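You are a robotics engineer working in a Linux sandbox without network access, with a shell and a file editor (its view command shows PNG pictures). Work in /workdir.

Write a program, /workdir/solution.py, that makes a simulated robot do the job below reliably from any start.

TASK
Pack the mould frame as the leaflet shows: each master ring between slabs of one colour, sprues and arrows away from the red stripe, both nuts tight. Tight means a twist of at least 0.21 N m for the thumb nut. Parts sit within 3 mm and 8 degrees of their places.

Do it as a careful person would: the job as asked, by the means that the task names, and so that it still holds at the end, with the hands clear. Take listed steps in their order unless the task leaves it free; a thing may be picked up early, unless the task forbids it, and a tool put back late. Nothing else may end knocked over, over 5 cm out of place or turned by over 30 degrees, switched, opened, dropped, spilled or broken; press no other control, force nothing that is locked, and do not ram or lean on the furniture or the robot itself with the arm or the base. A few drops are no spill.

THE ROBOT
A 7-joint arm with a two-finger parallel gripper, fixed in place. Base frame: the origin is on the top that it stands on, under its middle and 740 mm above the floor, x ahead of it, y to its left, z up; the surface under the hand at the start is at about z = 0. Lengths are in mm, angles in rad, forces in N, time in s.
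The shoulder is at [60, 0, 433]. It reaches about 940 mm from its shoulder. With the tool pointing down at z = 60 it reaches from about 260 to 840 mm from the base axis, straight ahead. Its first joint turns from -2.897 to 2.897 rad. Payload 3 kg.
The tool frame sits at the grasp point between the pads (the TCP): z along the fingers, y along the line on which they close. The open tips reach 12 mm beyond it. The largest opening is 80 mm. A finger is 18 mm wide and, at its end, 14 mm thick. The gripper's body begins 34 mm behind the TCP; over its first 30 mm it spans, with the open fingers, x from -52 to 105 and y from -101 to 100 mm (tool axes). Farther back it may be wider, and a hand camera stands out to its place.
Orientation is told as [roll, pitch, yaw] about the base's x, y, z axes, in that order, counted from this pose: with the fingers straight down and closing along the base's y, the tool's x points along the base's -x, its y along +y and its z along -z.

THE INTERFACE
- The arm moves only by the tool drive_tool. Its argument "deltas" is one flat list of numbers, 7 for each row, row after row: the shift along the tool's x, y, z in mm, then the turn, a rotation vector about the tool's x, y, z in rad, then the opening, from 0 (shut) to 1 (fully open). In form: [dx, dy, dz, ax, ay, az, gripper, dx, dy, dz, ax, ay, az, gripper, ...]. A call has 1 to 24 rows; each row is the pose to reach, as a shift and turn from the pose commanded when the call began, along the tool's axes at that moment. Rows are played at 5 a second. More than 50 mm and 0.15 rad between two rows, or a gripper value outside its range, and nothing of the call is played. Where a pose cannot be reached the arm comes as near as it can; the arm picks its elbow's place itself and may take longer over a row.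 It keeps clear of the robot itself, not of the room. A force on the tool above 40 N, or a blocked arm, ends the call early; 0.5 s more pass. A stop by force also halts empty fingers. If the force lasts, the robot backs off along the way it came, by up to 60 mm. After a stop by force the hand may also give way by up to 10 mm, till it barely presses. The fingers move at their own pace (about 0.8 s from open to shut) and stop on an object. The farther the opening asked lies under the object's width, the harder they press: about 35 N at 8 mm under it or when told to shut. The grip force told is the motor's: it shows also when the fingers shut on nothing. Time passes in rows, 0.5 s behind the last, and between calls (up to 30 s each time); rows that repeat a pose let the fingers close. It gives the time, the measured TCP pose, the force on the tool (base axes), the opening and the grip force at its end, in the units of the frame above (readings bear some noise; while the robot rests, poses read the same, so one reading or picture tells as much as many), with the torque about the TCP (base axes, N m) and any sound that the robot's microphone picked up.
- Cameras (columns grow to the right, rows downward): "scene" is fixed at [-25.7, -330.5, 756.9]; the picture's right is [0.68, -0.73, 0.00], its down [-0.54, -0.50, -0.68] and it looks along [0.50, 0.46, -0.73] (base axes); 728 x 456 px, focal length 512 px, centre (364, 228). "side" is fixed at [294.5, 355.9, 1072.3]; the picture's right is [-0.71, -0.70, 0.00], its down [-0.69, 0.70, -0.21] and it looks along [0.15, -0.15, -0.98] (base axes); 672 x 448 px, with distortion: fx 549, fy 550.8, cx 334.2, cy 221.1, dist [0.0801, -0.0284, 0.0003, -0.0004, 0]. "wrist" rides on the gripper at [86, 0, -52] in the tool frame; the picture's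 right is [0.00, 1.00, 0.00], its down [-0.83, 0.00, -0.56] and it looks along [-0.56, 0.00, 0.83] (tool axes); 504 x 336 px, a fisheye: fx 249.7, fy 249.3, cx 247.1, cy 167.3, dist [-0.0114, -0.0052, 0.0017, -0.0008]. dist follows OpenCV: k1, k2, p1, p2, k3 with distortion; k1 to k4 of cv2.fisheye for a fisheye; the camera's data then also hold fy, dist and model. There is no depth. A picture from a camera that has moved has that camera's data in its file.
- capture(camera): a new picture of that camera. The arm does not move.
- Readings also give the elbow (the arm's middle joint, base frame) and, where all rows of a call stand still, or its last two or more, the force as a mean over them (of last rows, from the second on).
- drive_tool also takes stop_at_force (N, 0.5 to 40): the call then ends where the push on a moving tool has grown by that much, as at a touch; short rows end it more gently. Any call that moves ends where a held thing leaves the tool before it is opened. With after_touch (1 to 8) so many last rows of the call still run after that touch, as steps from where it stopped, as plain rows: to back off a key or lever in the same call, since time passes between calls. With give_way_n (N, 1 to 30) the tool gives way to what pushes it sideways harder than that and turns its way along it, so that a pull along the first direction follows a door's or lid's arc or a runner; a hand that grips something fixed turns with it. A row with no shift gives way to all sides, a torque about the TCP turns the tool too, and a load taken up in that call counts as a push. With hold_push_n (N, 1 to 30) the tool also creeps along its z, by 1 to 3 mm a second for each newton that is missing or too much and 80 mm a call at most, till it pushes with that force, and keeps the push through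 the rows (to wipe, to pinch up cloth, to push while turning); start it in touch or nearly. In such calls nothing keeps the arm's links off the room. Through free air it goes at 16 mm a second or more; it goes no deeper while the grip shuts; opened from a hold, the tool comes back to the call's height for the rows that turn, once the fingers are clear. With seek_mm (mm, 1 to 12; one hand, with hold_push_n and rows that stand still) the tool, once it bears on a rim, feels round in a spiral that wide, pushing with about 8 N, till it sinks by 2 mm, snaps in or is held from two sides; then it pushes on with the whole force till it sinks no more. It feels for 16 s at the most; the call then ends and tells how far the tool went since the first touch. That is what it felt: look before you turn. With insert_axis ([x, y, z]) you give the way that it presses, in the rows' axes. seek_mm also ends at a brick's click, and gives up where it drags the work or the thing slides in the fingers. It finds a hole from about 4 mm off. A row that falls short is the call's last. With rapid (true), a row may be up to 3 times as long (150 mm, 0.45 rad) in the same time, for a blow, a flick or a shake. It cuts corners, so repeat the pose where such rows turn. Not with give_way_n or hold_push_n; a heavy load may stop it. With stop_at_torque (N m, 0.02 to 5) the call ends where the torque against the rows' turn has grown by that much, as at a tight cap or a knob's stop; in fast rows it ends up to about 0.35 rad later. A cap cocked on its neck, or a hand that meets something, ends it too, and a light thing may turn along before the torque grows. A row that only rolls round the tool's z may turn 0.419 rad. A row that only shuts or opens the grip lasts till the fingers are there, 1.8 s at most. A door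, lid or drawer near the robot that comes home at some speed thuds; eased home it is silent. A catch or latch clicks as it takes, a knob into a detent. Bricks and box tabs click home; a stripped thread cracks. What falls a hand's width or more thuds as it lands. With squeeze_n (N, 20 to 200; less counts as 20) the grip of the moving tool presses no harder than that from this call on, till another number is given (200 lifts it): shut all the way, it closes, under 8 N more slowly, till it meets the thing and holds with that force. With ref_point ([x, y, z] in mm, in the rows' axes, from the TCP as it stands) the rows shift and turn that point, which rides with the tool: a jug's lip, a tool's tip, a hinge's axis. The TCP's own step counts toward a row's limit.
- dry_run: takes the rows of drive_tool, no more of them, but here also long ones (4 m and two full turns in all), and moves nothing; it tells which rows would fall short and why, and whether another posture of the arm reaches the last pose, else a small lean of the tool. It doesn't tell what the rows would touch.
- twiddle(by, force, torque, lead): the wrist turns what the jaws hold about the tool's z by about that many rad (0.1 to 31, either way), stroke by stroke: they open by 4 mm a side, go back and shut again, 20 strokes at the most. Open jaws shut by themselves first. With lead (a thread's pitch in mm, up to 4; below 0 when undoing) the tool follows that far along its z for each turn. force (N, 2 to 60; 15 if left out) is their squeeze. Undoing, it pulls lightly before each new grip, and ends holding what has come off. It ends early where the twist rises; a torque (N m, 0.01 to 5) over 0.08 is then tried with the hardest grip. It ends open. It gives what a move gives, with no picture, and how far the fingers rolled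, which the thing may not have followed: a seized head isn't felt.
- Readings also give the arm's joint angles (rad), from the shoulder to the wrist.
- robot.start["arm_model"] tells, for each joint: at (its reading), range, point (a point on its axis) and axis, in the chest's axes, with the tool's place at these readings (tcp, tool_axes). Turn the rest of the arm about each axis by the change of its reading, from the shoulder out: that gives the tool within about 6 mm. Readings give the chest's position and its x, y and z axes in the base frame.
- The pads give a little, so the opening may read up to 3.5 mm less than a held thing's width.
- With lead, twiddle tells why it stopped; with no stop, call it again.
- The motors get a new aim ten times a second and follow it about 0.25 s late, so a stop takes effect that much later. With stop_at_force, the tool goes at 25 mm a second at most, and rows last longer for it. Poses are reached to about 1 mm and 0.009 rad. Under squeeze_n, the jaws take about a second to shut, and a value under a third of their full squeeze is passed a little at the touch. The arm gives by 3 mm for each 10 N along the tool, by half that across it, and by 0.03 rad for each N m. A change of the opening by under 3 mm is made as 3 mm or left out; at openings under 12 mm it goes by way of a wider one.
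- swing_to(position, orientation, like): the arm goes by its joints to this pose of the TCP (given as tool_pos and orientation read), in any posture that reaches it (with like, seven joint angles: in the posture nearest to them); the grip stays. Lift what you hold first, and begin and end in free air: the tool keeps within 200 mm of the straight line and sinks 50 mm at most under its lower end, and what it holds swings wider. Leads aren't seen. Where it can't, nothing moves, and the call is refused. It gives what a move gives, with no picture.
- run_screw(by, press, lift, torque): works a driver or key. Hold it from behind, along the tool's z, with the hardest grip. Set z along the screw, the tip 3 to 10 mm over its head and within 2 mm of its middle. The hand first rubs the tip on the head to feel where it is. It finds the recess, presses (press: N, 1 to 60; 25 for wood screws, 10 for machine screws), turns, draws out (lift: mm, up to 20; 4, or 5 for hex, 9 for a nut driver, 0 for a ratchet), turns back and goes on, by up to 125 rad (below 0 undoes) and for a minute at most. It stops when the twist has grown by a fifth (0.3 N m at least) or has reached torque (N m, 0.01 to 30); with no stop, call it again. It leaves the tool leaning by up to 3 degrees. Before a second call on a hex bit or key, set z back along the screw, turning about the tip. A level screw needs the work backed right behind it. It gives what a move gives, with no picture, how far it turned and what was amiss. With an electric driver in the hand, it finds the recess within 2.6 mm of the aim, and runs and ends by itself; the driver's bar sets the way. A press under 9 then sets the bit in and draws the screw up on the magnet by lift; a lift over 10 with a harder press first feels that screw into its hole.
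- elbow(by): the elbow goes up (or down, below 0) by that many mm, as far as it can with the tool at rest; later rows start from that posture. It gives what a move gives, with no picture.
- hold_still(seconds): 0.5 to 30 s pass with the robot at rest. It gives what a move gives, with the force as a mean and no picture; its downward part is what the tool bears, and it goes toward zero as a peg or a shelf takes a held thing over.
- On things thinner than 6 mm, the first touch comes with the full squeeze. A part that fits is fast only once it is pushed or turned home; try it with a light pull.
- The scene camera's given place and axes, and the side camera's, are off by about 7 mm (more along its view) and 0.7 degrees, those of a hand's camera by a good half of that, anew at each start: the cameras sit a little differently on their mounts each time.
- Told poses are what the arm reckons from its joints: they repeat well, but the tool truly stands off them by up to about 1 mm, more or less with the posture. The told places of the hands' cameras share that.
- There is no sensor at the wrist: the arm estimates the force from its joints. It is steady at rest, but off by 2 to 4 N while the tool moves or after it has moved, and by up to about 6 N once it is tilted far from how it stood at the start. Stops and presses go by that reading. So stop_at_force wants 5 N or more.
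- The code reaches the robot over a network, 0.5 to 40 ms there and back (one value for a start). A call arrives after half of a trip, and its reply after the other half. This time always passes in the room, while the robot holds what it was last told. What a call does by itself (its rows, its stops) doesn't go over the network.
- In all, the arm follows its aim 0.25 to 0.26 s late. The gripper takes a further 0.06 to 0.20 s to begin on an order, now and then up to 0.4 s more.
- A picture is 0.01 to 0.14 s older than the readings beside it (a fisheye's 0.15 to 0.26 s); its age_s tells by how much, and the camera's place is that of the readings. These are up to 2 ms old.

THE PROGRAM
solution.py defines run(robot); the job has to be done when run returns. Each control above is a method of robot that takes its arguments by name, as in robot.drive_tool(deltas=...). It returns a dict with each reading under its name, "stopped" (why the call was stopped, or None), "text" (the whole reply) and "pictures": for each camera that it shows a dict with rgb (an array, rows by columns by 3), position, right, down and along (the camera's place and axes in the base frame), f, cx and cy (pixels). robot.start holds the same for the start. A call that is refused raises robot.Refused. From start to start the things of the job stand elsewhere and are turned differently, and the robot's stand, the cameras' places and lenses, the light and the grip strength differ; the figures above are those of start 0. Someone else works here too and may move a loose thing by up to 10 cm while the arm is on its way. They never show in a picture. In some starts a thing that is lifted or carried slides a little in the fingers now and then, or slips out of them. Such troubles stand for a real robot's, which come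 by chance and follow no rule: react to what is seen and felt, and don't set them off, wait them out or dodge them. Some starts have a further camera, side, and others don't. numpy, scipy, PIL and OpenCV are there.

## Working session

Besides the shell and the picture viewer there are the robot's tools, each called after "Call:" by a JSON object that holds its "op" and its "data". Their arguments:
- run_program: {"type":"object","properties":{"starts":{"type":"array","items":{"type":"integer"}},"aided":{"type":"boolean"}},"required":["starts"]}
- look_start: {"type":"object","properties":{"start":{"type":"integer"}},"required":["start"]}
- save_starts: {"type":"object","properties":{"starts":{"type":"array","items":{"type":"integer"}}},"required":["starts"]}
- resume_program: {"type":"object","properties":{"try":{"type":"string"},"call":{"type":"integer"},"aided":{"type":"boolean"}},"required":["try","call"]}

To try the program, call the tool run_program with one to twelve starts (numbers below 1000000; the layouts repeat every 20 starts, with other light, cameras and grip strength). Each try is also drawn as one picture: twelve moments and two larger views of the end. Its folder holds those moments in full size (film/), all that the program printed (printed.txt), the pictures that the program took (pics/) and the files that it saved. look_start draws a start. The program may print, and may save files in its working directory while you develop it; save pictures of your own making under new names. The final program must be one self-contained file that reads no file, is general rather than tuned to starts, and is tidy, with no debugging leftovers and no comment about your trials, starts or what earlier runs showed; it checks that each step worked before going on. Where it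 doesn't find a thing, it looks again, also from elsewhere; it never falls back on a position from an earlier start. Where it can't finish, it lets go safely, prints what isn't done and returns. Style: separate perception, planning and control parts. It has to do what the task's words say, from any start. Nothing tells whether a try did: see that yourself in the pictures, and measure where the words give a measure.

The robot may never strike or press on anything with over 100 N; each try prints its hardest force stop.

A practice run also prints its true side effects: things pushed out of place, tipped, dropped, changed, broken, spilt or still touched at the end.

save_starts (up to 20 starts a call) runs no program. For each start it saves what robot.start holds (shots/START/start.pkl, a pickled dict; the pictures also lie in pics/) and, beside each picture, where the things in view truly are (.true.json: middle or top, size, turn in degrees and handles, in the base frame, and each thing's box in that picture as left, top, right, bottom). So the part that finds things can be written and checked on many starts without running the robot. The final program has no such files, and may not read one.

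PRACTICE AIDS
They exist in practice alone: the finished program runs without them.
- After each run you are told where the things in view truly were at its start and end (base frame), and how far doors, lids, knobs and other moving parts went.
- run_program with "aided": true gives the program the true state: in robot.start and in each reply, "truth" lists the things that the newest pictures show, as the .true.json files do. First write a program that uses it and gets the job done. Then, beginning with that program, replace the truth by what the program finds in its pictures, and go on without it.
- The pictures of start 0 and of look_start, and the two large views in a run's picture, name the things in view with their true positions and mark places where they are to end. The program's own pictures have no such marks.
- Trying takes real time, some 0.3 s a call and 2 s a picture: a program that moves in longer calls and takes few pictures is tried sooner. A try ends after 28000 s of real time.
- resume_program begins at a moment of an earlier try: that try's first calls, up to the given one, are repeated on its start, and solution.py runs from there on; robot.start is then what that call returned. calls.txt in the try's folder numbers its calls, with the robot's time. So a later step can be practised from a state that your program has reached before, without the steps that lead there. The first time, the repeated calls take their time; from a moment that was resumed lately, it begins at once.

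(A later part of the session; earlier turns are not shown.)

```bash
cd /workdir && cat src/20_perception.py
```

```text
# ======================================================================================
# Perception
# ======================================================================================

# Tints as (log R/G, log B/G) counted from the bench's wood.
TINTS = {"wood": (0, 0), "grey": (-0.16, 0.24), "pink": (0.32, 0.47), "orange": (0.2, -0.11),
         "blue": (-0.54, 0.51), "brass": (0.08, -0.4), "red": (0.65, 0.2)}


class Mount:
    """Where the hand camera sits on the tool, and how far off the told place it truly is."""

    def __init__(self):
        self.pairs = []
        self.correction = np.eye(4)
        self.on_tool, self.bias = np.eye(4), np.zeros(3)

    def note(self, tool, camera):
        """Takes a told tool pose and camera pose; they differ by the mount and a steady bias."""
        self.pairs.append((tool, camera))
        rows = [np.c_[t[:3, :3], np.eye(3)] for t, _ in self.pairs] + [np.c_[np.zeros((3, 3)), np.diag([0.1, 0.1, 9])]]
        gaps = [c[:3, 3] - t[:3, 3] for t, c in self.pairs] + [np.zeros(3)]
        found = np.linalg.lstsq(np.vstack(rows), np.hstack(gaps), rcond=None)[0]
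        axes = Rotation.from_matrix([t[:3, :3].T @ c[:3, :3] for t, c in self.pairs]).mean()
        self.on_tool, self.bias = rigid(axes.as_matrix(), found[:3]), found[3:]


class View:
    """One picture with its camera. A hand camera's view has a mount and the grip's opening."""

    def __init__(self, picture, mount=None, opening=80.0):
        self.lens, self.mount, self.opening = picture, mount, opening
        axes = Rotation.from_matrix(np.array([picture[k] for k in ("right", "down", "along")]).T)
        self.told = rigid(axes.as_matrix(), picture["position"])
        self.image = cv2.GaussianBlur(np.asarray(picture["rgb"], np.float32), (0, 0), 0.7)
        self.heeded = np.pad(np.ones(np.subtract(self.image.shape[:2], 8), np.float32), 4)
        self._colours = self._slopes = None

    def without(self, pixels, radius):
        """The same view, but blind round these pixels."""
        view = copy.copy(self)
        view.heeded = self.heeded.copy()
        for pixel in np.int32(pixels.round()).tolist():
            cv2.circle(view.heeded, pixel, radius, 0, -1)
        return view

    @property
    def tool(self):
        return pose(*-self.mount.bias) @ self.told @ inverse(self.mount.on_tool)

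    @property
    def camera(self):
        return pose(*-self.mount.bias) @ self.told @ self.mount.correction if self.mount else self.told

    def pixels(self, local):
        """Pixels of points given in the camera's frame."""
        lens = self.lens
        x, y, z = local[..., 0], local[..., 1], np.maximum(local[..., 2], 1e-3)
        k = lens.get("dist", np.zeros(5))
        if lens.get("model") == "fisheye":
            r = np.hypot(x, y) + 1e-9
            a = np.arctan2(r, z)
            scale = a * np.polyval([*k[3::-1], 1], a * a) / r
            x, y = x * scale, y * scale
        else:
            x, y = np.clip(x / z, -9, 9), np.clip(y / z, -9, 9)
            rr = np.minimum(x * x + y * y, 1.5)
            scale = np.polyval([k[4], k[1], k[0], 1], rr)
            x, y = (x * scale + 2 * k[2] * x * y + k[3] * (rr + 2 * x * x),
                    y * scale + 2 * k[3] * x * y + k[2] * (rr + 2 * y * y))
        return np.stack([lens["f"] * x + lens["cx"], lens.get("fy", lens["f"]) * y + lens["cy"]], axis=-1)

    def project(self, points):
        return self.pixels(carry(inverse(self.camera), points))

    def shows(self, points):
        """Which points lie in the picture and not behind the hand."""
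        u, v = np.moveaxis(self.project(points).round().astype(int), -1, 0)
        seen = self.heeded[v.clip(0, self.heeded.shape[0] - 1), u.clip(0, self.heeded.shape[1] - 1)] > 0
        if self.mount:
            seen &= np.hypot(u - self.lens["cx"], v - self.lens["cy"]) < 1.07 * self.lens["f"]
            to_tool = inverse(self.tool)
            eye = (to_tool @ self.camera)[:3, 3]
            rays = carry(to_tool, points) - eye + 1e-9
            for low, high in finger_boxes(self.opening - 1) + [((-30, -101, -90), (24, 101, -35))]:
                a, b = (low - eye) / rays, (high - eye) / rays
                enter, leave = np.minimum(a, b).max(axis=-1), np.maximum(a, b).min(axis=-1)
                seen &= ~((enter < leave) & (enter < 1) & (leave > 0))
        return seen

    @property
    def colours(self):
        """For each colour's name, how surely each pixel has it."""
        if self._colours is None:
            level = np.log(self.image + 4)
            tint = np.dstack([level[..., 0] - level[..., 1], level[..., 2] - level[..., 1]])
            wood, sample = np.array([0.18, -0.27]), tint[::4, ::4].reshape(-1, 2)
            for width in (0.16, 0.1, 0.07, 0.05):
                near = sample[np.linalg.norm(sample - wood, axis=1) < width]
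                wood = np.median(near, axis=0) if len(near) > 200 else wood
            misfit = np.array([np.linalg.norm(tint - wood - t, axis=-1) for t in TINTS.values()], np.float32)
            weight = np.exp((misfit.min(axis=0) - misfit) / 0.04)
            self._colours = dict(zip(TINTS, weight / weight.sum(axis=0)))
        return self._colours

    @property
    def slopes(self):
        """The colour gradient's products xx, xy and yy."""
        if self._slopes is None:
            gx, gy = (cv2.Sobel(self.image, cv2.CV_32F, *way, scale=1 / 8) for way in ((1, 0), (0, 1)))
            products = np.dstack([(gx * gx).sum(axis=2), (gx * gy).sum(axis=2), (gy * gy).sum(axis=2)])
            self._slopes = cv2.GaussianBlur(products, (0, 0), 0.8)
        return self._slopes


def sample(image, pixels, how=cv2.INTER_LINEAR):
    """The image at a two-dimensional array of pixels."""
    pixels = pixels.astype(np.float32)
    return cv2.remap(image, pixels[..., 0], pixels[..., 1], how)


class Thing:
    """A part at a pose. `support` is the share of its edges that the last picture confirmed."""

    def __init__(self, model, place, support=0.0):
        self.model, self.pose, self.support = model, place, support

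    @property
    def points(self):
        return carry(self.pose, self.model.points)

    @property
    def middle(self):
        return carry(self.pose, (self.model.low + self.model.high) / 2)

    @property
    def is_level(self):
        return tilt_of(self.pose) < 0.02

    @property
    def has_heading(self):
        return self.model.period > 0 or tilt_of(self.pose) > 0.1

    def grounded(self):
        """The thing raised or lowered till it touches the bench."""
        foot = self.pose[2, 3] if self.is_level else self.points[:, 2].min()
        return Thing(self.model, raised(self.pose, -foot))

    def tipped(self, tilt):
        """The thing tipped about its middle, on or back the way it leans, to this tilt."""
        axis = unit(np.cross((0, 0, 1), self.pose[:3, 2]))
        return Thing(self.model, about(self.middle, turn(*axis * (tilt - tilt_of(self.pose)))) @ self.pose)

    def plan_distance(self, points):
        return self.model.plan_distance(carry(inverse(self.pose), points))

    def gap(self, points):
        """How far points lie, seen from above, outside the box round the thing."""
        back = pose(yaw=-yaw_of(self.pose))
        corners = carry(back @ self.pose, list(itertools.product(*zip(self.model.low, self.model.high))))[:, :2]
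        return box_distance(carry(back, points)[..., :2], corners.min(axis=0), corners.max(axis=0))


def in_sight(view, place, rows, screens):
    """Those rows of points or edges, told in the frame `place`, that neither the hand nor the things hide."""
    rows = rows[view.shows(carry(place, rows[:, :3]))]
    for thing in screens:
        if apart(thing.pose, place) < thing.model.radius + np.abs(rows).max(initial=0) + 70:
            back = inverse(thing.pose)
            rows = rows[~thing.model.hides(carry(back @ place, rows[:, :3]), carry(back, view.camera[:3, 3]))]
    return rows


def visible_edges(view, thing, others=()):
    """The thing's edges (own frame) that the view shows, with their pixels and normals there."""
    edges = thing.model.edges(carry(inverse(thing.pose), view.camera[:3, 3]))
    edges = in_sight(view, thing.pose, edges, (thing, *others))
    pixels = view.project(carry(thing.pose, edges[:, :3]))
    along = unit(view.project(carry(thing.pose, edges[:, :3] + 0.2 * edges[:, 3:])) - pixels)
    return edges[:, :3], pixels, along[:, ::-1] * [1, -1]


class Matches:
    """The picture's edges, to a fraction of a pixel, that lie within `reach` of a thing's."""

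    def __init__(self, view, thing, reach, others=()):
        points, pixels, normals = visible_edges(view, thing, others)
        self.view, self.expected = view, len(points)
        offsets, strength = self.search(view, pixels, normals, reach) if len(points) else np.zeros((2, 0))
        found = strength > 3.5
        self.points, self.normals = points[found], normals[found]
        self.pixels = (pixels + offsets[:, None] * normals)[found]
        self.weights = np.minimum(strength[found] / 14, 1)

    @staticmethod
    def search(view, pixels, normals, reach):
        steps = np.arange(-reach - 1, reach + 1.01, 0.5)
        lines = pixels[:, None] + steps[:, None] * normals[:, None]
        along = (normals[:, ::-1] * [1, -1])[:, None]
        profile = np.mean([sample(view.image, lines + k * along, cv2.INTER_CUBIC) for k in (-1.2, 0, 1.2)], axis=0)
        slope = np.linalg.norm(profile[:, 2:] - profile[:, :-2], axis=2)
        peaks = (slope[:, 1:-1] > slope[:, :-2]) & (slope[:, 1:-1] >= slope[:, 2:])
        merit = slope[:, 1:-1] * peaks * np.exp(-(steps[2:-2] / reach) ** 2)
        row, best = np.arange(len(pixels)), merit.argmax(axis=1) + 1
        a, b, c = (slope[row, best + k] for k in (-1, 0, 1))
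        offsets = steps[best + 1] + np.clip(0.25 * (a - c) / np.minimum(a - 2 * b + c, -1e-6), -0.5, 0.5)
        return offsets, b * peaks.any(axis=1)

    def errors(self, in_camera):
        """Pixel errors if the thing has this pose in the camera's frame."""
        return ((self.view.pixels(carry(in_camera, self.points)) - self.pixels) * self.normals).sum(axis=1)

    def confirmed(self, place):
        close = np.abs(self.errors(inverse(self.view.camera) @ place)) < 0.8
        return np.sqrt(self.weights[close]).sum()


def solve(errors, weights, start, spread, scale):
    """Robust least squares. `spread` is each unknown's likely size; 0 holds it fixed."""
    x, free = start.copy(), np.flatnonzero(spread)
    spread = np.asarray(spread, float)[free]
    for _ in range(3):
        now = errors(x)
        slopes = np.array([(errors(x + 1e-4 * np.eye(len(x))[k]) - now) * 1e4 for k in free]).T
        change = np.zeros(len(free))
        for _ in range(4):
            trust = weights / (1 + ((now + slopes @ change) / scale) ** 2) / 0.6 ** 2
            change = -np.linalg.solve(slopes.T @ (trust[:, None] * slopes) + np.diag(spread ** -2),
                                      slopes.T @ (trust * now) + x[free] / spread ** 2)
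        x[free] += change
    return x


LYING = (20, 20, 0, 0, 0, 0.5)


def refine(views, thing, spread=LYING, others=(), pivot=None):
    """Fits a thing to the pictures' edges. `spread` is told along the axes of the pose `pivot`, else of the bench."""
    pivot = pose(*thing.pose[:3, 3]) if pivot is None else pivot
    before, after = [inverse(view.camera) @ pivot for view in views], inverse(pivot) @ thing.pose
    step, place = np.zeros(6), thing.pose
    spread = np.multiply(spread, [1, 1, 1, 1, 1, thing.has_heading])
    for reach in (3, 2, 1.5):
        sights = [Matches(view, Thing(thing.model, place), reach, others) for view in views]
        weights = np.hstack([matches.weights for matches in sights])
        if len(weights) < 8:
            return Thing(thing.model, thing.pose)
        step = solve(lambda s: np.hstack([m.errors(eye @ motion(s) @ after) for m, eye in zip(sights, before)]),
                     weights, step, spread, reach / 4)
        place = pivot @ motion(step) @ after
    return Thing(thing.model, place, sum(m.confirmed(place) for m in sights) / max(sum(m.expected for m in sights), 20))


def edge_merit(slopes, pixels, normals):
    """For each row of pixels, how well the picture has edges with these normals there (0 to 1)."""
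    (xx, xy, yy), (nx, ny) = np.moveaxis(sample(slopes, pixels), -1, 0), np.moveaxis(normals, -1, 0)
    across = np.maximum(nx * nx * xx + 2 * nx * ny * xy + ny * ny * yy, 0)
    slope = np.maximum(np.sqrt(across) - np.sqrt(np.maximum(xx + yy - across, 0)), 0)
    return (slope / (slope + 8)).mean(axis=1)


def colour_merit(view, colours, in_camera, fill):
    """For each pose in the camera's frame, the share of a part's points that lie on their colour."""
    shares = [sample(colours[colour], view.pixels(carry_each(in_camera, points))).mean(axis=1)
              for colour, points in fill.items() if len(points)]
    return sum(shares) / len(fill)


def best_of(view, thing, places, others=()):
    """Of poses near the thing's, the one whose edges and colours lie best on the picture's."""
    points, _, normals = visible_edges(view, thing, others)
    if len(points) < 8:
        return thing
    local, every = inverse(view.camera) @ np.array(places), len(points) // 130 + 1
    fill = {colour: in_sight(view, thing.pose, spots, others) for colour, spots in thing.model.fill.items()}
    merit = edge_merit(view.slopes, view.pixels(carry_each(local, points[::every])), normals[::every])
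    merit += colour_merit(view, view.colours, local, fill) / 2
    return Thing(thing.model, places[int(merit.argmax())])


def locate(view, thing, within=4.0, turned=0.06, others=(), spread=LYING):
    """Finds a thing that lies near a guessed pose."""
    grain = max(1.6 * np.linalg.norm(view.camera[:3, 3] - thing.pose[:3, 3]) / view.lens["f"], within / 8)
    shifts = np.linspace(-within, within, 2 * int(np.ceil(within / grain)) + 1)
    count = int(np.ceil(turned * thing.model.radius / grain / 1.5)) if thing.has_heading else 0
    yaws = np.linspace(-turned, turned, 2 * count + 1) if count else [0]
    places = [about(thing.pose[:3, 3], pose(x, y, 0, yaw)) @ thing.pose
              for x, y, yaw in itertools.product(shifts, shifts, yaws)]
    return refine([view], best_of(view, thing, places, others), spread, others)


def colour_plan(model, points):
    """For each colour, which points (own frame) have it when the part is seen from above."""
    plan = {}
    for body in model.bodies:
        plan[body.colour] = plan.get(body.colour, False) | (body.plan_distance(points) < 0)
    for shape, colour in model.paint:
        plan[colour] = shape.distance(points) < 0
    return plan


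def guesses(view, model, middle, radius, count, known=(), foot=0.0):
    """Poses round `middle` at which the picture has the part's colours, the best first."""
    cell = float(np.clip(model.radius / 30, 1.2, 3))
    ground = grid(radius + model.radius, cell, foot + model.level) + [*middle[:2], 0]
    pixels, seen = view.project(ground), view.shows(ground)
    patch = grid(model.radius + 10, cell)
    maps = {colour: sample(view.colours[colour], pixels) * seen for colour in colour_plan(model, patch)}
    period = np.pi if model in SLABS else model.period
    yaws = np.arange(0, period, 4 * cell / model.radius) if period else [0.0]
    merit, turns = np.full(seen.shape, -1, np.float32), np.zeros(seen.shape)
    for yaw in yaws:
        points = carry(pose(yaw=-yaw), patch)
        gap = model.plan_distance(points)
        around = (gap > 3) & (gap < 10)
        scores = [cv2.filter2D(maps[colour], -1, (area / area.sum() - around / around.sum()).astype(np.float32),
                               borderType=cv2.BORDER_CONSTANT) for colour, area in colour_plan(model, points).items()]
        score = (np.mean(scores, axis=0) + np.min(scores, axis=0)) / 2
        turns[score > merit] = yaw
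        merit = np.maximum(merit, score)
    for thing in known:
        merit[(thing.plan_distance(ground) < 3) | (np.linalg.norm(ground[..., :2] - thing.pose[:2, 3], axis=-1) < 20)] = -1
    merit[np.linalg.norm(ground[..., :2] - middle[:2], axis=-1) > radius] = -1
    found = []
    while len(found) < count and merit.max() > 0.2:
        best = np.unravel_index(merit.argmax(), merit.shape)
        found.append(pose(*ground[best][:2], foot, turns[best]))
        merit[np.linalg.norm(ground - ground[best], axis=-1) < 1.7 * model.high[:2].min()] = -1
    return found


def colour_match(view, thing):
    """How well the thing has its colours and differs from what is round it (0 to 1)."""
    model = thing.model
    cell = max(1.0, model.radius / 30)
    plan = grid(model.radius + 10, cell, model.level).reshape(-1, 3)
    gap = model.plan_distance(plan)
    areas = {colour: [plan[shape.distance(plan) < -1]] for shape, colour in model.paint}
    for body in model.bodies:
        areas.setdefault(body.colour, []).append(body.spots(cell))

    def share(colour, points, least):
        points = carry(thing.pose, points)
        seen = view.shows(points)
        return sample(view.colours[colour], view.project(points[seen])[None]).mean() if seen.mean() > least else 0.0

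    around = plan[(gap > 4) & (gap < 10)]
    return np.mean([share(colour, np.vstack(spots), 0.4) - share(colour, around, 0) for colour, spots in areas.items()])


def is_there(view, thing):
    colour = colour_match(view, thing)
    return colour > 0.25 and thing.support > 0.4 and thing.support + colour / 2 > 0.88


def alike(things, model):
    return [thing for thing in things if thing.model.bodies is model.bodies]


def look_alikes(model):
    """The models, with their turns, that colours alone don't tell from this one."""
    if model in SLABS:
        return [(slab, yaw) for slab in SLABS if slab.bodies is model.bodies for yaw in (0, np.pi)]
    return [(model, 0)]


def detect(view, model, middle, radius, count=1, known=()):
    """The parts that look like this kind round `middle`, but for known ones; the surest first."""
    found = []
    for guess in guesses(view, model, middle, radius, count + 2, known):
        fits = [locate(view, Thing(m, guess @ pose(yaw=yaw)), 6, 5 / m.radius) for m, yaw in look_alikes(model)]
        best = max(fits, key=lambda thing: thing.support)
        if is_there(view, best) and all(apart(best.pose, t.pose) > 10 for t in found):
            found.append(best)
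    return sorted(found, key=lambda thing: -thing.support)


def find_leaflet(view, base):
    """Points on the leaflet that stands behind the base plate: its rim is paler than the bench beside it."""
    rim = LEAFLET.rim(0, 14)
    rim = rim[rim[:, 1] < 100]
    out = np.cross(rim[:, 3:], (0, 0, 1))
    options = itertools.product(range(-120, 121, 4), range(120, 300, 3), (-0.04, -0.02, 0, 0.02, 0.04))
    places = np.array([base @ pose(x, y, 0, yaw) for x, y, yaw in options])

    def paleness(points):
        return np.log(sample(view.image[..., 2], view.project(carry_each(places, points))) + 4)

    inside = np.maximum(*(paleness(carry(LEAFLET_LEAN, rim[:, :3] - gap * out)) for gap in (3, 6)))
    outside = np.maximum(*(paleness(carry(LEAFLET_LEAN, rim[:, :3]) + gap * out) for gap in (4, 12)))
    contrast = np.clip(inside - outside, -0.2, 0.2).mean(axis=1)
    if contrast.max() < 0.13:
        return np.zeros((0, 3))
    place = places[contrast > 0.93 * contrast.max()].mean(axis=0)
    log('leaflet', inverse(base) @ place, contrast.max())  # DBG
    card = Prism(LEAFLET, 0, 1, "paper")
    return carry(place @ LEAFLET_LEAN, np.vstack([card.rims(5)[:, :3], card.spots(8)]))


def find_in_hand(view, part, others):
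    """Finds a held part that may have slid down between the fingers."""
    firm = (0.5, 0.5, 0.3, 0.003, 0.006, 0.02)
    unmoved = refine([view], part, firm, others, pivot=view.tool)
    slid = [refine([view], Thing(part.model, raised(part.pose, -depth)), (0.3, 0.5, 2, *firm[3:]), others, pivot=view.tool)
            for depth in np.arange(1, min(part.model.high[2], 20), 2.0)]
    best = max(slid, key=lambda thing: thing.support)
    log('inhand', inverse(part.pose) @ unmoved.pose, unmoved.support, inverse(part.pose) @ best.pose, best.support, 'SLID' * int(best.support > unmoved.support + 0.1))  # DBG
    return best if best.support > max(unmoved.support + 0.1, 0.4) else unmoved


class Traces:
    """What several views show of a kind of part, leaving out what known things and the leaflet account for."""

    def __init__(self, views, model, known, leaflet, chance):
        self.model, self.chance, self.rims = model, chance, chance.permutation(model.rims)[:110]
        self.views, self.colours = [], [self.open_colours(view, known) for view in views]
        for view, colours in zip(views, self.colours):
            view = view.without(view.project(leaflet), 6)
            for share in colours.values():
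                share *= view.heeded
            self.views.append(view.without(np.vstack([visible_edges(view, thing, known)[1] for thing in known]), 3))
        self.slopes = [view.slopes * view.heeded[..., None] for view in self.views]

    def open_colours(self, view, known):
        """The part's colours in a view. On known things of these colours they count less, or not at all."""
        colours = {colour: view.colours[colour].copy() for colour in self.model.fill}
        for thing in known:
            hull = cv2.convexHull(np.int32(view.project(thing.points).round()))
            covered = cv2.fillConvexPoly(np.zeros_like(view.heeded), hull, 1) > 0
            for colour in colours.keys() & thing.model.fill.keys():
                colours[colour][covered] = colours[colour][covered].clip(0, 0.7 * (colour != "brass"))
        return colours

    def proposals(self, last, radius, count):
        """Random poses: some with the part on spots that have its colour in all views, some round its last pose."""
        model, chance, colour = self.model, self.chance, self.model.bodies[-1].colour
        space = np.vstack([grid(radius, 3, z) for z in range(2, 60, 3)]) + [*last[:2, 3], 0]
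        shares = [sample(colours[colour], view.project(space)) for view, colours in zip(self.views, self.colours)]
        weights = np.mean(shares, axis=0, dtype=float).ravel() ** 7 + 1e-9
        spots = chance.choice(space.reshape(-1, 3), count, p=weights / weights.sum())
        askew = Rotation.from_rotvec(chance.normal(size=(count, 3)) * chance.random((count, 1)) * (0.2 + 10 / model.span))
        resting = np.c_[chance.choice(model.rests, count), chance.uniform(0, 2 * np.pi, count)]
        turns = askew * Rotation.from_euler("yz", resting)
        spread = poses_of(turns, spots - turns.apply(chance.choice(model.fill[colour], count)))
        near = np.c_[last[:2, 3] + chance.normal(0, 70, (count, 2)) * chance.random((count, 1)), 56 * chance.random(count) ** 1.5]
        return np.vstack([spread, poses_of(askew * Rotation.from_matrix(last[:3, :3]), near)])

    def merit(self, places, blur=0.3):
        """For each pose, how well the views bear it out (up to 1)."""
        total = np.minimum(carry_each(places, self.rims[:, :3])[..., 2].min(axis=1) + 1, 0) / (30 + 30 * blur)
        weight = len(self.rims) / (len(self.rims) + 50)
        for view, colours, slopes in zip(self.views, self.colours, self.slopes):
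            local = inverse(view.camera) @ places
            pixels = view.pixels(carry_each(local, self.rims[:, :3]))
            along = unit(view.pixels(carry_each(local, self.rims[:, :3] + self.rims[:, 3:])) - pixels)
            total += weight * edge_merit(cv2.GaussianBlur(slopes, (0, 0), blur), pixels, along[..., ::-1] * [1, -1])
            total += (1 - weight) * colour_merit(view, colours, local, self.model.fill)
        return total / len(self.views)

    def climb(self, places):
        """Improves the best of the poses by ever smaller random steps in ever sharper views. Gives a few that differ."""
        middle, sizes = (self.model.low + self.model.high) / 2, np.geomspace(3 + self.model.span / 18, 0.8, 24)
        merits = self.merit(places, sizes[0] / 3)
        for size, count in zip(sizes, np.geomspace(300, 8, len(sizes)).astype(int)):
            places = self.distinct(places[np.argsort(-merits)], count, max(3, size))
            steps = self.chance.normal(size=(3000 // len(places), len(places), 6))
            steps *= size * self.chance.random(steps.shape) ** 2
            steps[0] = 0
            turns = Rotation.from_rotvec(steps.reshape(-1, 6)[:, 3:] * 3 / self.model.span)
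            changes = poses_of(turns, steps.reshape(-1, 6)[:, :3] + middle - turns.apply(middle))
            trials = places @ changes.reshape(len(steps), -1, 4, 4)
            merits = self.merit(trials.reshape(-1, 4, 4), size / 3).reshape(len(steps), -1)
            places, merits = trials[merits.argmax(axis=0), np.arange(len(places))], merits.max(axis=0)
        return places

    def distinct(self, places, count, by):
        """The first so many of the poses that differ from those before them."""
        marks = carry_each(places, np.array([[0, 0, 0], [0, 0, 20], [0, 20 * (self.model.period > 0), 0]]))
        kept, free = [], np.ones(len(places), bool)
        while free.any() and len(kept) < count:
            kept.append(free.argmax())
            free &= np.abs(marks - marks[kept[-1]]).max(axis=(1, 2)) > by
        return places[kept]


def floors_under(point, known):
    """The heights of the bench and of the level faces of known things at this place."""
    return [0.0] + [thing.pose[2, 3] + body.top for thing in known if thing.is_level for body in thing.model.bodies
                    if isinstance(body, Prism) and body.outline.distance(carry(inverse(thing.pose), point)) < 0]


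def settle(views, thing, known):
    """Fits a thing to the views in any pose, but takes one in which it can rest where that fits about as well."""
    best = refine(views, thing, (3, 3, 3, 0.2, 0.2, 0.2), known)
    resting = best.tipped(best.model.nearest_rest(tilt_of(best.pose)))
    options = [(raised(resting.grounded().pose, floor), 0, 0.75) for floor in floors_under(best.middle, known)]
    for place, rise, share in options + [(resting.pose, 3, 0.9)]:
        guess = Thing(thing.model, place)
        if np.abs(guess.points - best.points).max() < 3.5:
            fit = refine(views, guess, (3, 3, rise, 0, 0, 0.2), known)
            if fit.support > share * best.support:
                return fit
    return best


def find_stray(views, model, last, hunches, known, leaflet, chance):
    """Finds a part round its last pose or at a hunch, however it lies: also tipped over, on or against other things."""
    traces = Traces(views, model, known, leaflet, chance)
    places = traces.climb(traces.proposals(last, 170, 8000))
    fits = [refine(traces.views, Thing(m, place @ pose(yaw=yaw)), (3, 3, 3, 0.2, 0.2, 0.2), known)
            for place in (*places, *hunches) for m, yaw in look_alikes(model)]
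    log('strays', [(_fmt(t.pose), _fmt(t.support), _fmt(m)) for t, m in zip(fits, traces.merit(np.array([t.pose for t in fits])))][::-1][:8])  # DBG
    merits = traces.merit(np.array([fit.pose for fit in fits]))
    best, merit = max(zip(fits, merits), key=lambda option: option[0].support + 3 * option[1])
    part = settle(views, best, known)
    if not model.period:
        part.pose = pose(*part.pose[:3, 3], np.arctan2(part.pose[1, 2], part.pose[0, 2])) @ turn(y=tilt_of(part.pose))
    for view in views: log('stray', part.model.name, part.pose, part.support, best.support, traces.merit(best.pose[None])[0], np.mean([colour_merit(v, c, (inverse(v.camera) @ best.pose)[None], model.fill) for v, c in zip(views, traces.colours)]), pic=(view, [part, Thing(PIN, last)]))  # DBG
    return [part] if best.support > 0.5 and merit > 0.35 else []


def calibrate(mount, views, things):
    """Corrects the hand camera's mount and the things' poses so that all views agree."""
    spread = [4, 4, 4, 0.01, 0.01, 0.01] + [20, 20, 0.3, 0, 0, 0.3] * len(things)
    spread += [0.2, 0.2, 0.2, 0, 0, 0] * len(views)
    start, steps = [thing.pose for thing in things], np.zeros(len(spread))
    told = [view.camera @ inverse(mount.correction) for view in views]
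    for within in (6, 2):
        sights = []
        for (v, view), (t, thing) in itertools.product(enumerate(views), enumerate(things)):
            seen = locate(view, thing, within, 0.015, spread=(5, 5, 3, 0.01, 0.01, 0.02))
            if seen.support > 0.4:
                sights.append((v, t, Matches(view, seen, 1.5)))
        if not sights:
            return np.inf

        def errors(x):
            frames = [motion(step) for step in x.reshape(-1, 6)]
            eyes = [inverse(jitter @ camera @ frames[0]) for jitter, camera in zip(frames[1 + len(things):], told)]
            return np.hstack([matches.errors(eyes[v] @ start[t] @ frames[1 + t]) for v, t, matches in sights])

        for scale in (3, 0.4):
            steps = solve(errors, np.hstack([matches.weights for _, _, matches in sights]), steps, spread, scale)
        mount.correction = motion(steps[:6])
        for t, thing in enumerate(things):
            thing.pose = start[t] @ motion(steps[6 + 6 * t:12 + 6 * t])
    return float(np.median(np.abs(errors(steps))))
```

```bash
cd /workdir && cat dev/sum.sh; cat dev/build.py; cat tmp/drop.py; ls runs/030_start8; grep -n "FAIL\|stray\|STEP\|step\|drop\|DROP\|grasp" runs/030_start8/printed.txt | cut -c1-200 | head -50
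```

```text
#!/bin/bash
# sum.sh run [pattern]
for d in /workdir/runs/$(printf %03d $1)_start*; do echo "== ${d##*/}"; grep -E "${2:-DROP|FAIL|!!|Error|Impasse|DONE|stray |NUT}" $d/log.txt | grep -v "!!.*left the tool" | awk '!s[$1 $3]++' | sed 's/; the commanded.*//' | cut -c1-${3:-130} | head -${4:-45}; done
"""build.py [final] | [first last [rundir]] [extra.py]"""
import sys,glob,pickle,zlib,base64
src=''.join(open(f).read() for f in sorted(glob.glob('/workdir/src/*.py')))
a=sys.argv[1:];extra=''
if a and a[-1].endswith('.py'): extra=open(a.pop()).read()
if a==['final']:
    src=''.join(l for l in src.splitlines(True) if '# DBG' not in l).rstrip()+'\n'
else:
    first,last=(int(a[0]),int(a[1])) if a else (0,99);res=None
    if len(a)>2:
        n,_,k=a[2].partition('_');d=glob.glob(f'/workdir/runs/{int(n):03d}_start{k or "*"}')[0];st=pickle.load(open(d+'/dbg.pkl','rb'))['states'][first]
        res=base64.b64encode(zlib.compress(pickle.dumps(st))).decode();print('resume',d.split('/')[-1],'call',st['call'])
    src+=open('/workdir/dev/debug.py').read()+f'_FIRST,_LAST,_RESUME={first},{last},{res!r}\n'+extra
compile(src,'solution.py','exec');open('/workdir/solution.py','w').write(src)
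_RNG=[None];_TODO=[False]
_fit=Job.fit;_travel=Job.travel
def _fit2(self,step):
    if _RNG[0] is None: _RNG[0]=np.random.default_rng(int(abs(self.robot.start['pictures']['scene']['position'][0])*1000)+_SEED)
    _TODO[0]=_RNG[0].random()<_PROB.get(step.model.name.split()[-1],0)
    _fit(self,step)
def _travel2(self,goal):
    if not(self.load and _TODO[0]): return _travel(self,goal)
    _TODO[0]=False;arm=self.arm;got=[]
    arm.play=lambda poses,**k: got.extend(poses)
    _travel(self,goal);del arm.play
    n=int(_RNG[0].integers(1,len(got)-2));arm.play(got[:max(0,n-10)]);P=got[max(0,n-10):n+3]
    rows=[np.r_[step_of(inverse(arm.aim)@p),min(1,(arm.width+9)/80)*(k>=len(P)-4)] for k,p in enumerate(P)]
    r=self.robot.drive_tool(deltas=np.ravel(rows).tolist());arm.read(r);arm.aim=arm.pose if r['stopped'] else P[-1];arm.width=0.0
    log('DROP',n,len(got),inverse(self.mould.pose)@arm.pose@self.load.pose)
    raise Failure('dropped')
Job.fit=_fit2;Job.travel=_travel2
_SEED=1;_PROB=dict(pin=0,frame=.6,bed=.6,ring=.8,cover=.6,plate=1,nut=1)
calls.txt
dbg.pkl
film
film.png
log.txt
pics
printed.txt
replies.txt
solution.py
1:window frame: dropped
```

```bash
cd /workdir; cat runs/030_start8/printed.txt | head -20; grep -n "" runs/030_start8/log.txt | sed -n '/DROP/,$p' | cut -c1-230 | head -40
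```

```text
window frame: dropped
window frame: stopped in row 6: the force on the tool passed its limit at 40 N (the readings are from after the stop); the commanded pose is now the measured one
window frame: stopped in row 6: the force on the tool passed its limit at 40 N (the readings are from after the stop); the commanded pose is now the measured one
window frame: stopped in row 7: the force on the tool passed its limit at 40 N (the readings are from after the stop); the commanded pose is now the measured one
window frame: stopped in row 10: the force on the tool changed by as much as was asked; the commanded pose now lies on the row's line, as far along as the tool got
window frame: stopped in row 3: the force on the tool changed by as much as was asked; the commanded pose now lies on the row's line, as far along as the tool got
window frame: stopped in row 3: the force on the tool changed by as much as was asked; the commanded pose now lies on the row's line, as far along as the tool got
window frame: stopped in row 7: the force on the tool passed its limit at 40 N (the readings are from after the stop); the commanded pose is now the measured one
window frame: stopped in row 10: the force on the tool changed by as much as was asked; the commanded pose now lies on the row's line, as far along as the tool got
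window frame: stopped in row 3: the force on the tool changed by as much as was asked; the commanded pose now lies on the row's line, as far along as the tool got
47:96 158s DROP 16 26 [40.8 4.1 68.1|yaw -178.3 tilt 0.3]
48:96 158s FAIL dropped
49:97 158s recover 0.00 [248.6 419.1 82.1|yaw 1.6 tilt 179.5] #19
50:108 171s strays [('[245.1 461.1 14.5|yaw -90.0 tilt 7.1]', '0.26', '0.38'), ('[245.1 461.1 14.5|yaw -90.0 tilt 7.1]', '0.26', '0.38'), ('[260.3 406.5 34.3|yaw -90.0 tilt 12.0]', '0.19', '0.38'), ('[257.5 346.5 13.6|yaw 94.4 til
51:108 171s stray window frame [252.9 404.2 14.0|yaw 94.4 tilt 0.0] 0.95 0.99 0.70 0.74 #20
52:108 171s stray window frame [252.9 404.2 14.0|yaw 94.4 tilt 0.0] 0.95 0.99 0.70 0.74 #21
53:108 171s stray window frame [252.9 404.2 14.0|yaw 94.4 tilt 0.0] 0.95 0.99 0.70 0.74 #22
54:108 171s survey #23
55:108 171s survey #24
56:108 171s survey #25
57:111 189s confirm window frame [0.15 -0.01 0.00|-0 -0 1] 0.98 0.43 #26
58:111 189s grasp 8.58 [0.0 0.0 14.0|yaw -90.0 tilt 180.0]
59:113 192s !! drive_tool stopped in row 6: the force on the tool passed its limit at 40 N (the readings are from after the stop); the commanded pose is now the measured one
60:113 192s FAIL stopped in row 6: the force on the tool passed its limit at 40 N (the readings are from after the stop); the commanded pose is now the measured one
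61:114 192s recover 79.80 [252.9 404.7 69.5|yaw 4.6 tilt 179.7] #27
62:119 196s confirm window frame [0.12 0.14 0.00|-0 -0 0] 0.98 0.43 #28
63:119 196s grasp 8.58 [0.0 0.0 14.0|yaw -90.0 tilt 180.0]
64:121 200s !! drive_tool stopped in row 6: the force on the tool passed its limit at 40 N (the readings are from after the stop); the commanded pose is now the measured one
65:121 200s FAIL stopped in row 6: the force on the tool passed its limit at 40 N (the readings are from after the stop); the commanded pose is now the measured one
66:122 200s recover 79.80 [252.3 404.5 69.7|yaw 4.6 tilt 179.7] #29
67:127 204s confirm window frame [0.26 0.03 0.00|0 0 -0] 0.96 0.43 #30
68:127 204s grasp 8.58 [0.0 0.0 14.0|yaw -90.0 tilt 180.0]
69:129 207s !! drive_tool stopped in row 7: the force on the tool passed its limit at 40 N (the readings are from after the stop); the commanded pose is now the measured one
70:129 207s FAIL stopped in row 7: the force on the tool passed its limit at 40 N (the readings are from after the stop); the commanded pose is now the measured one
71:130 207s recover 80.00 [253.4 404.8 68.5|yaw 4.6 tilt 179.7] #31
72:135 211s confirm window frame [-0.22 -0.16 -0.00|-0 -0 1] 0.98 0.43 #32
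73:135 211s grasp 8.58 [0.0 0.0 14.0|yaw -90.0 tilt 180.0]
74:137 216s !! drive_tool stopped in row 10: the force on the tool changed by as much as was asked; the commanded pose now lies on the row's line, as far along as the tool got
75:137 216s FAIL stopped in row 10: the force on the tool changed by as much as was asked; the commanded pose now lies on the row's line, as far along as the tool got
76:138 216s recover 80.00 [253.0 404.0 53.8|yaw 4.7 tilt 179.7] #33
77:143 220s confirm window frame [-0.24 0.20 0.00|0 0 -1] 0.96 0.44 #34
78:143 220s grasp 8.58 [0.0 0.0 14.0|yaw -90.0 tilt 180.0]
79:146 224s confirm window frame [0.22 -0.03 0.00|0 0 -1] 0.94 0.29 #35
80:147 225s !! drive_tool stopped in row 3: the force on the tool changed by as much as was asked; the commanded pose now lies on the row's line, as far along as the tool got
81:147 225s FAIL stopped in row 3: the force on the tool changed by as much as was asked; the commanded pose now lies on the row's line, as far along as the tool got
82:148 225s recover 79.80 [253.0 404.4 52.3|yaw 4.6 tilt 179.6] #36
83:159 237s strays [('[245.5 460.8 14.6|yaw -90.4 tilt 6.6]', '0.27', '0.38'), ('[245.5 460.8 14.6|yaw -90.4 tilt 6.6]', '0.27', '0.38'), ('[250.5 434.1 13.4|yaw -85.7 tilt 0.5]', '0.48', '0.47'), ('[249.3 450.4 13.2|yaw 94.3 tilt
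84:159 237s stray window frame [252.7 404.1 14.0|yaw 94.3 tilt 0.0] 0.95 0.99 0.71 0.76 #37
85:159 237s stray window frame [252.7 404.1 14.0|yaw 94.3 tilt 0.0] 0.95 0.99 0.71 0.76 #38
86:159 237s stray window frame [252.7 404.1 14.0|yaw 94.3 tilt 0.0] 0.95 0.99 0.71 0.76 #39
```

```bash
cd /workdir && cat dev/debug.py | head -80; cat dev/show.py | head -40
```

```text
# ---- development harness ----
import pickle as _pk, io as _io, base64 as _b64, zlib as _zl, time as _tm, traceback as _tb
_LOG = []; _PICS = []; _N = [0]; _T = [0.0]
_MODELS = {m.name: m for m in list(globals().values()) + list(SLABS) if isinstance(m, Model)}
def _fmt(a):
    if isinstance(a, np.ndarray) and a.shape == (4, 4):
        s = step_of(a)
        if np.linalg.norm(s[3:]) < 0.3: return '[%.2f %.2f %.2f|%.0f %.0f %.0f]' % (*s[:3], *s[3:] * 1e3)
        return '[%.1f %.1f %.1f|yaw %.1f tilt %.1f]' % (*s[:3], np.degrees(yaw_of(a)), np.degrees(tilt_of(a)))
    if isinstance(a, np.ndarray): return '(' + ' '.join('%.2f' % x for x in a.ravel()) + ')'
    if isinstance(a, (float, np.floating)): return '%.2f' % a
    return str(a)
def _pack(t): return ([_pack(x) for x in t.model.things] if isinstance(t.model, Stack) else t.model.name, t.pose.copy(), t.support)
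def _unpack(p):
    if isinstance(p[0], str): return Thing(_MODELS[p[0]], p[1], p[2])
    st = Stack(_unpack(p[0][0])); st.things = [_unpack(x) for x in p[0]]; return Thing(st, p[1], p[2])
def log(*a, pic=None):
    line = '%d %.0fs ' % (_N[0], _T[0]) + ' '.join(_fmt(x) for x in a)
    if pic:
        v, ts = pic; line += ' #%d' % len(_PICS)
        _PICS.append(dict(line=line, lens={k: x for k, x in v.lens.items() if k != 'rgb'}, opening=v.opening, mount=(v.mount.on_tool, v.mount.bias, v.mount.correction), things=[_pack(t) for t in ts]))
    _LOG.append(line)
class _Spy:
    def __init__(s, r): s.r = r; s.start = r.start; s.Refused = r.Refused; s.calls = []; s.n = 0
    def __getattr__(s, name):
        def f(**kw):
            d = getattr(s.r, name)(**kw); _N[0] += 1; _T[0] = d.get('time', _T[0])
            if name == 'capture':
                for p in d['pictures'].values(): p['n'] = s.n; p['cam'] = kw['camera']
                s.n += kw['camera'] == 'wrist'
            else:
                known = ('time', 'tool_pos', 'orientation', 'wrist_force', 'ft_torque', 'grip_', 'joint', 'elbow', 'chest')
                extra = ' / '.join(l for l in d['text'].split('\n') if not l.startswith(known))
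                opts = {k: v for k, v in kw.items() if k != 'deltas'}
                s.calls.append('%d %s %s rows %d t %s p %s o %s F %s M %s g %s %s q %s | %s' % (_N[0], name, opts, len(kw.get('deltas', ())) // 7, d.get('time'), d.get('tool_pos'), d.get('orientation'), d.get('wrist_force'), d.get('ft_torque'), d.get('grip_width'), d.get('grip_force'), d.get('joint angles'), extra))
                extra = ' / '.join(l for l in extra.split(' / ') if not l.startswith(('mean force', 'stops so far')))
                if d['stopped'] or extra.strip(): log('!!', name, extra[:400])
            return d
        return f
def _state(job):
    m = job.arm.mount
    return dict(call=_N[0], pairs=m.pairs[:40], corr=m.correction, on=m.on_tool, bias=m.bias, mould=_pack(job.mould), bench=[_pack(t) for t in job.loose], aim=job.arm.aim, opening=job.arm.opening, places=job.planner.area, leaflet=job.leaflet.astype(np.float32))
def _restore(job, s):
    m = job.arm.mount; m.pairs, m.correction, m.on_tool, m.bias = s['pairs'], s['corr'], s['on'], s['bias']
    job.mould = _unpack(s['mould']); job.stack = job.mould.model; [job.planner.note_bench(p) for p in s["places"]]; job.leaflet = s.get('leaflet', job.leaflet); job.loose = [_unpack(t) for t in s['bench'] if t[0] != 'leaflet']
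    job.arm.aim, job.arm.opening = s["aim"], s["opening"]; _N[0] = s['call']
def _nutyaw(arm):
    d = arm.robot.r.capture(camera='wrist'); T = d.get('truth', []); T = T['things'] if isinstance(T, dict) and 'things' in T else T; _N[0] += 1
    return [(t['yaw'], t['foot_top_z'][0]) for t in T if 'nut' in t['name'] and np.hypot(*(np.array(t['centre'][:2]) - arm.pose[:2, 3])) < 10]
_sd, _tt = Arm.spin_down, Job.tighten
def _sd2(arm, *a): arm.y0 = _nutyaw(arm); _sd(arm, *a); arm.y1 = _nutyaw(arm)
def _tt2(job): _tt(job); y = _nutyaw(job.arm); a = job.arm; log('NUT', a.y0, a.y1, y, y and a.y0 and (a.y0[0][0] - y[0][0]) % 360)
Arm.spin_down, Job.tighten = _sd2, _tt2
def run(robot):
    spy = _Spy(robot); job = Job(spy); states = {}; t0 = _tm.time()
    try:
        if _RESUME: _restore(job, _pk.loads(_zl.decompress(_b64.b64decode(_RESUME))))
        else: job.prepare()
        _before(job)
        for k, step in enumerate(packing_steps()):
            if _FIRST <= k <= _LAST:
                states[k] = _state(job); log('== step', k, step.model.name, 'real %d' % (_tm.time() - t0)); job.fit(step)
        states[_LAST + 1] = _state(job)
        _extra(job); log('DONE')
    except Exception: log(_tb.format_exc()[-900:])
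    log('real', _tm.time() - t0, 'cpu', _tm.process_time())
    open('log.txt', 'w').write('\n'.join(_LOG) + '\n'); open('replies.txt', 'w').write('\n'.join(spy.calls) + '\n')
    _pk.dump(dict(pics=_PICS, states=states), open('dbg.pkl', 'wb'))
def _extra(job): pass
def _before(job): pass
"""show.py run [z<width>] [raw] k k ... -> tmp/a.png"""
from util import *
s=loaddbg();g=pics(s,sys.argv[1]);ims=[];w=None;raw=False
for a in sys.argv[2:]:
    if a=='raw': raw=not raw;continue
    if a[0]=='z': w=int(a[1:]);continue
    if a[0]=='r': g=pics(s,a[1:]);continue
    v,T,l=g(int(a))
    if w:
        u=v.project(s.carry(T[0].pose,(T[0].model.low+T[0].model.high)/2 if hasattr(T[0].model,"low") else (0,0,20)));im=overlay(s,v,[] if raw else T,400/w,(*u,w,w*.8))
    else: im=overlay(s,v,[] if raw else T,1.25)
    im=np.ascontiguousarray(im);cv2.putText(im,a+' '+l.split()[2],(4,14),0,.5,(255,255,255),1);ims.append(im)
sheet(ims,min(len(ims),4 if w else 3),'/workdir/tmp/a.png')
```

```bash
cd /workdir && python3 dev/show.py 30_8 26 27 35 && grep -E "^(11[0-4]|13[67]|14[4-7]) " runs/030_start8/replies.txt | cut -c1-330
```

```text
110 drive_tool {} rows 4 t 188.9 p [279.7, 406.3, 89.9] o [-0.003, 0.002, 0.08] F [0.3, -0.5, 1.2] M [0.06, -0.12, -0.11] g 79.8 0.1 q [1.096, 0.534, -0.012, 2.447, 0.037, 0.164, 0.969] | mean force: [0.23, -0.48, 0.98]
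112 drive_tool {} rows 4 t 190.6 p [252.9, 403.9, 90.0] o [-0.003, 0.002, 0.08] F [-0.1, -0.7, 0.5] M [0.15, -0.07, 0.01] g 79.8 0.1 q [1.147, 0.517, -0.014, 2.492, 0.044, 0.136, 1.012] | mean force: [-0.51, -0.85, 0.51]
113 drive_tool {'stop_at_force': 12} rows 11 t 192.3 p [252.9, 404.7, 69.5] o [-0.005, 0.002, 0.08] F [-0.2, 1.0, 1.2] M [-0.08, -0.03, -0.16] g 79.8 0.1 q [1.145, 0.583, -0.01, 2.463, 0.047, 0.099, 1.011] | stops so far: 1, the hardest at 40 N / stopped in row 6: the force on the tool passed its limit at 40 N (the readings are 
136 drive_tool {} rows 4 t 213.0 p [253.0, 404.5, 90.2] o [-0.004, 0.002, 0.08] F [0.8, -0.6, 0.6] M [0.02, -0.07, -0.08] g 79.8 0.1 q [1.133, 0.517, -0.005, 2.491, 0.014, 0.138, 1.035] | mean force: [0.26, -0.81, 0.56] / stops so far: 3, the hardest at 40 N
137 drive_tool {'stop_at_force': 12} rows 11 t 215.5 p [253.0, 404.0, 53.8] o [-0.004, 0.002, 0.082] F [0.2, 0.3, 0.5] M [0.04, -0.16, -0.07] g 80.0 0.6 q [1.131, 0.634, -0.003, 2.443, 0.016, 0.07, 1.031] | mean force: [2.87, 0.07, 2.6] / stops so far: 3, the hardest at 40 N / stopped in row 10: the force on the tool changed by 
144 drive_tool {} rows 4 t 221.2 p [252.8, 404.1, 90.1] o [-0.004, 0.001, 0.08] F [-1.9, 0.6, 0.6] M [0.09, -0.29, -0.11] g 79.8 0.0 q [1.136, 0.517, -0.007, 2.492, 0.021, 0.138, 1.03] | mean force: [-1.96, 0.47, 0.69] / stops so far: 3, the hardest at 40 N
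145 drive_tool {'stop_at_force': 12} rows 11 t 224.0 p [253.0, 404.2, 53.1] o [-0.004, 0.001, 0.08] F [1.0, 0.4, 1.6] M [0.06, -0.03, 0.02] g 79.8 0.0 q [1.134, 0.635, -0.003, 2.443, 0.024, 0.068, 1.026] | mean force: [0.92, 0.56, 1.51] / stops so far: 3, the hardest at 40 N
147 drive_tool {'stop_at_force': 10} rows 8 t 225.4 p [253.0, 404.4, 52.3] o [-0.007, 0.002, 0.08] F [1.2, -0.5, 1.2] M [0.18, 0.02, -0.06] g 79.8 0.2 q [1.136, 0.637, -0.005, 2.44, 0.024, 0.072, 1.026] | stops so far: 3, the hardest at 40 N / stopped in row 3: the force on the tool changed by as much as was asked; the commanded
```

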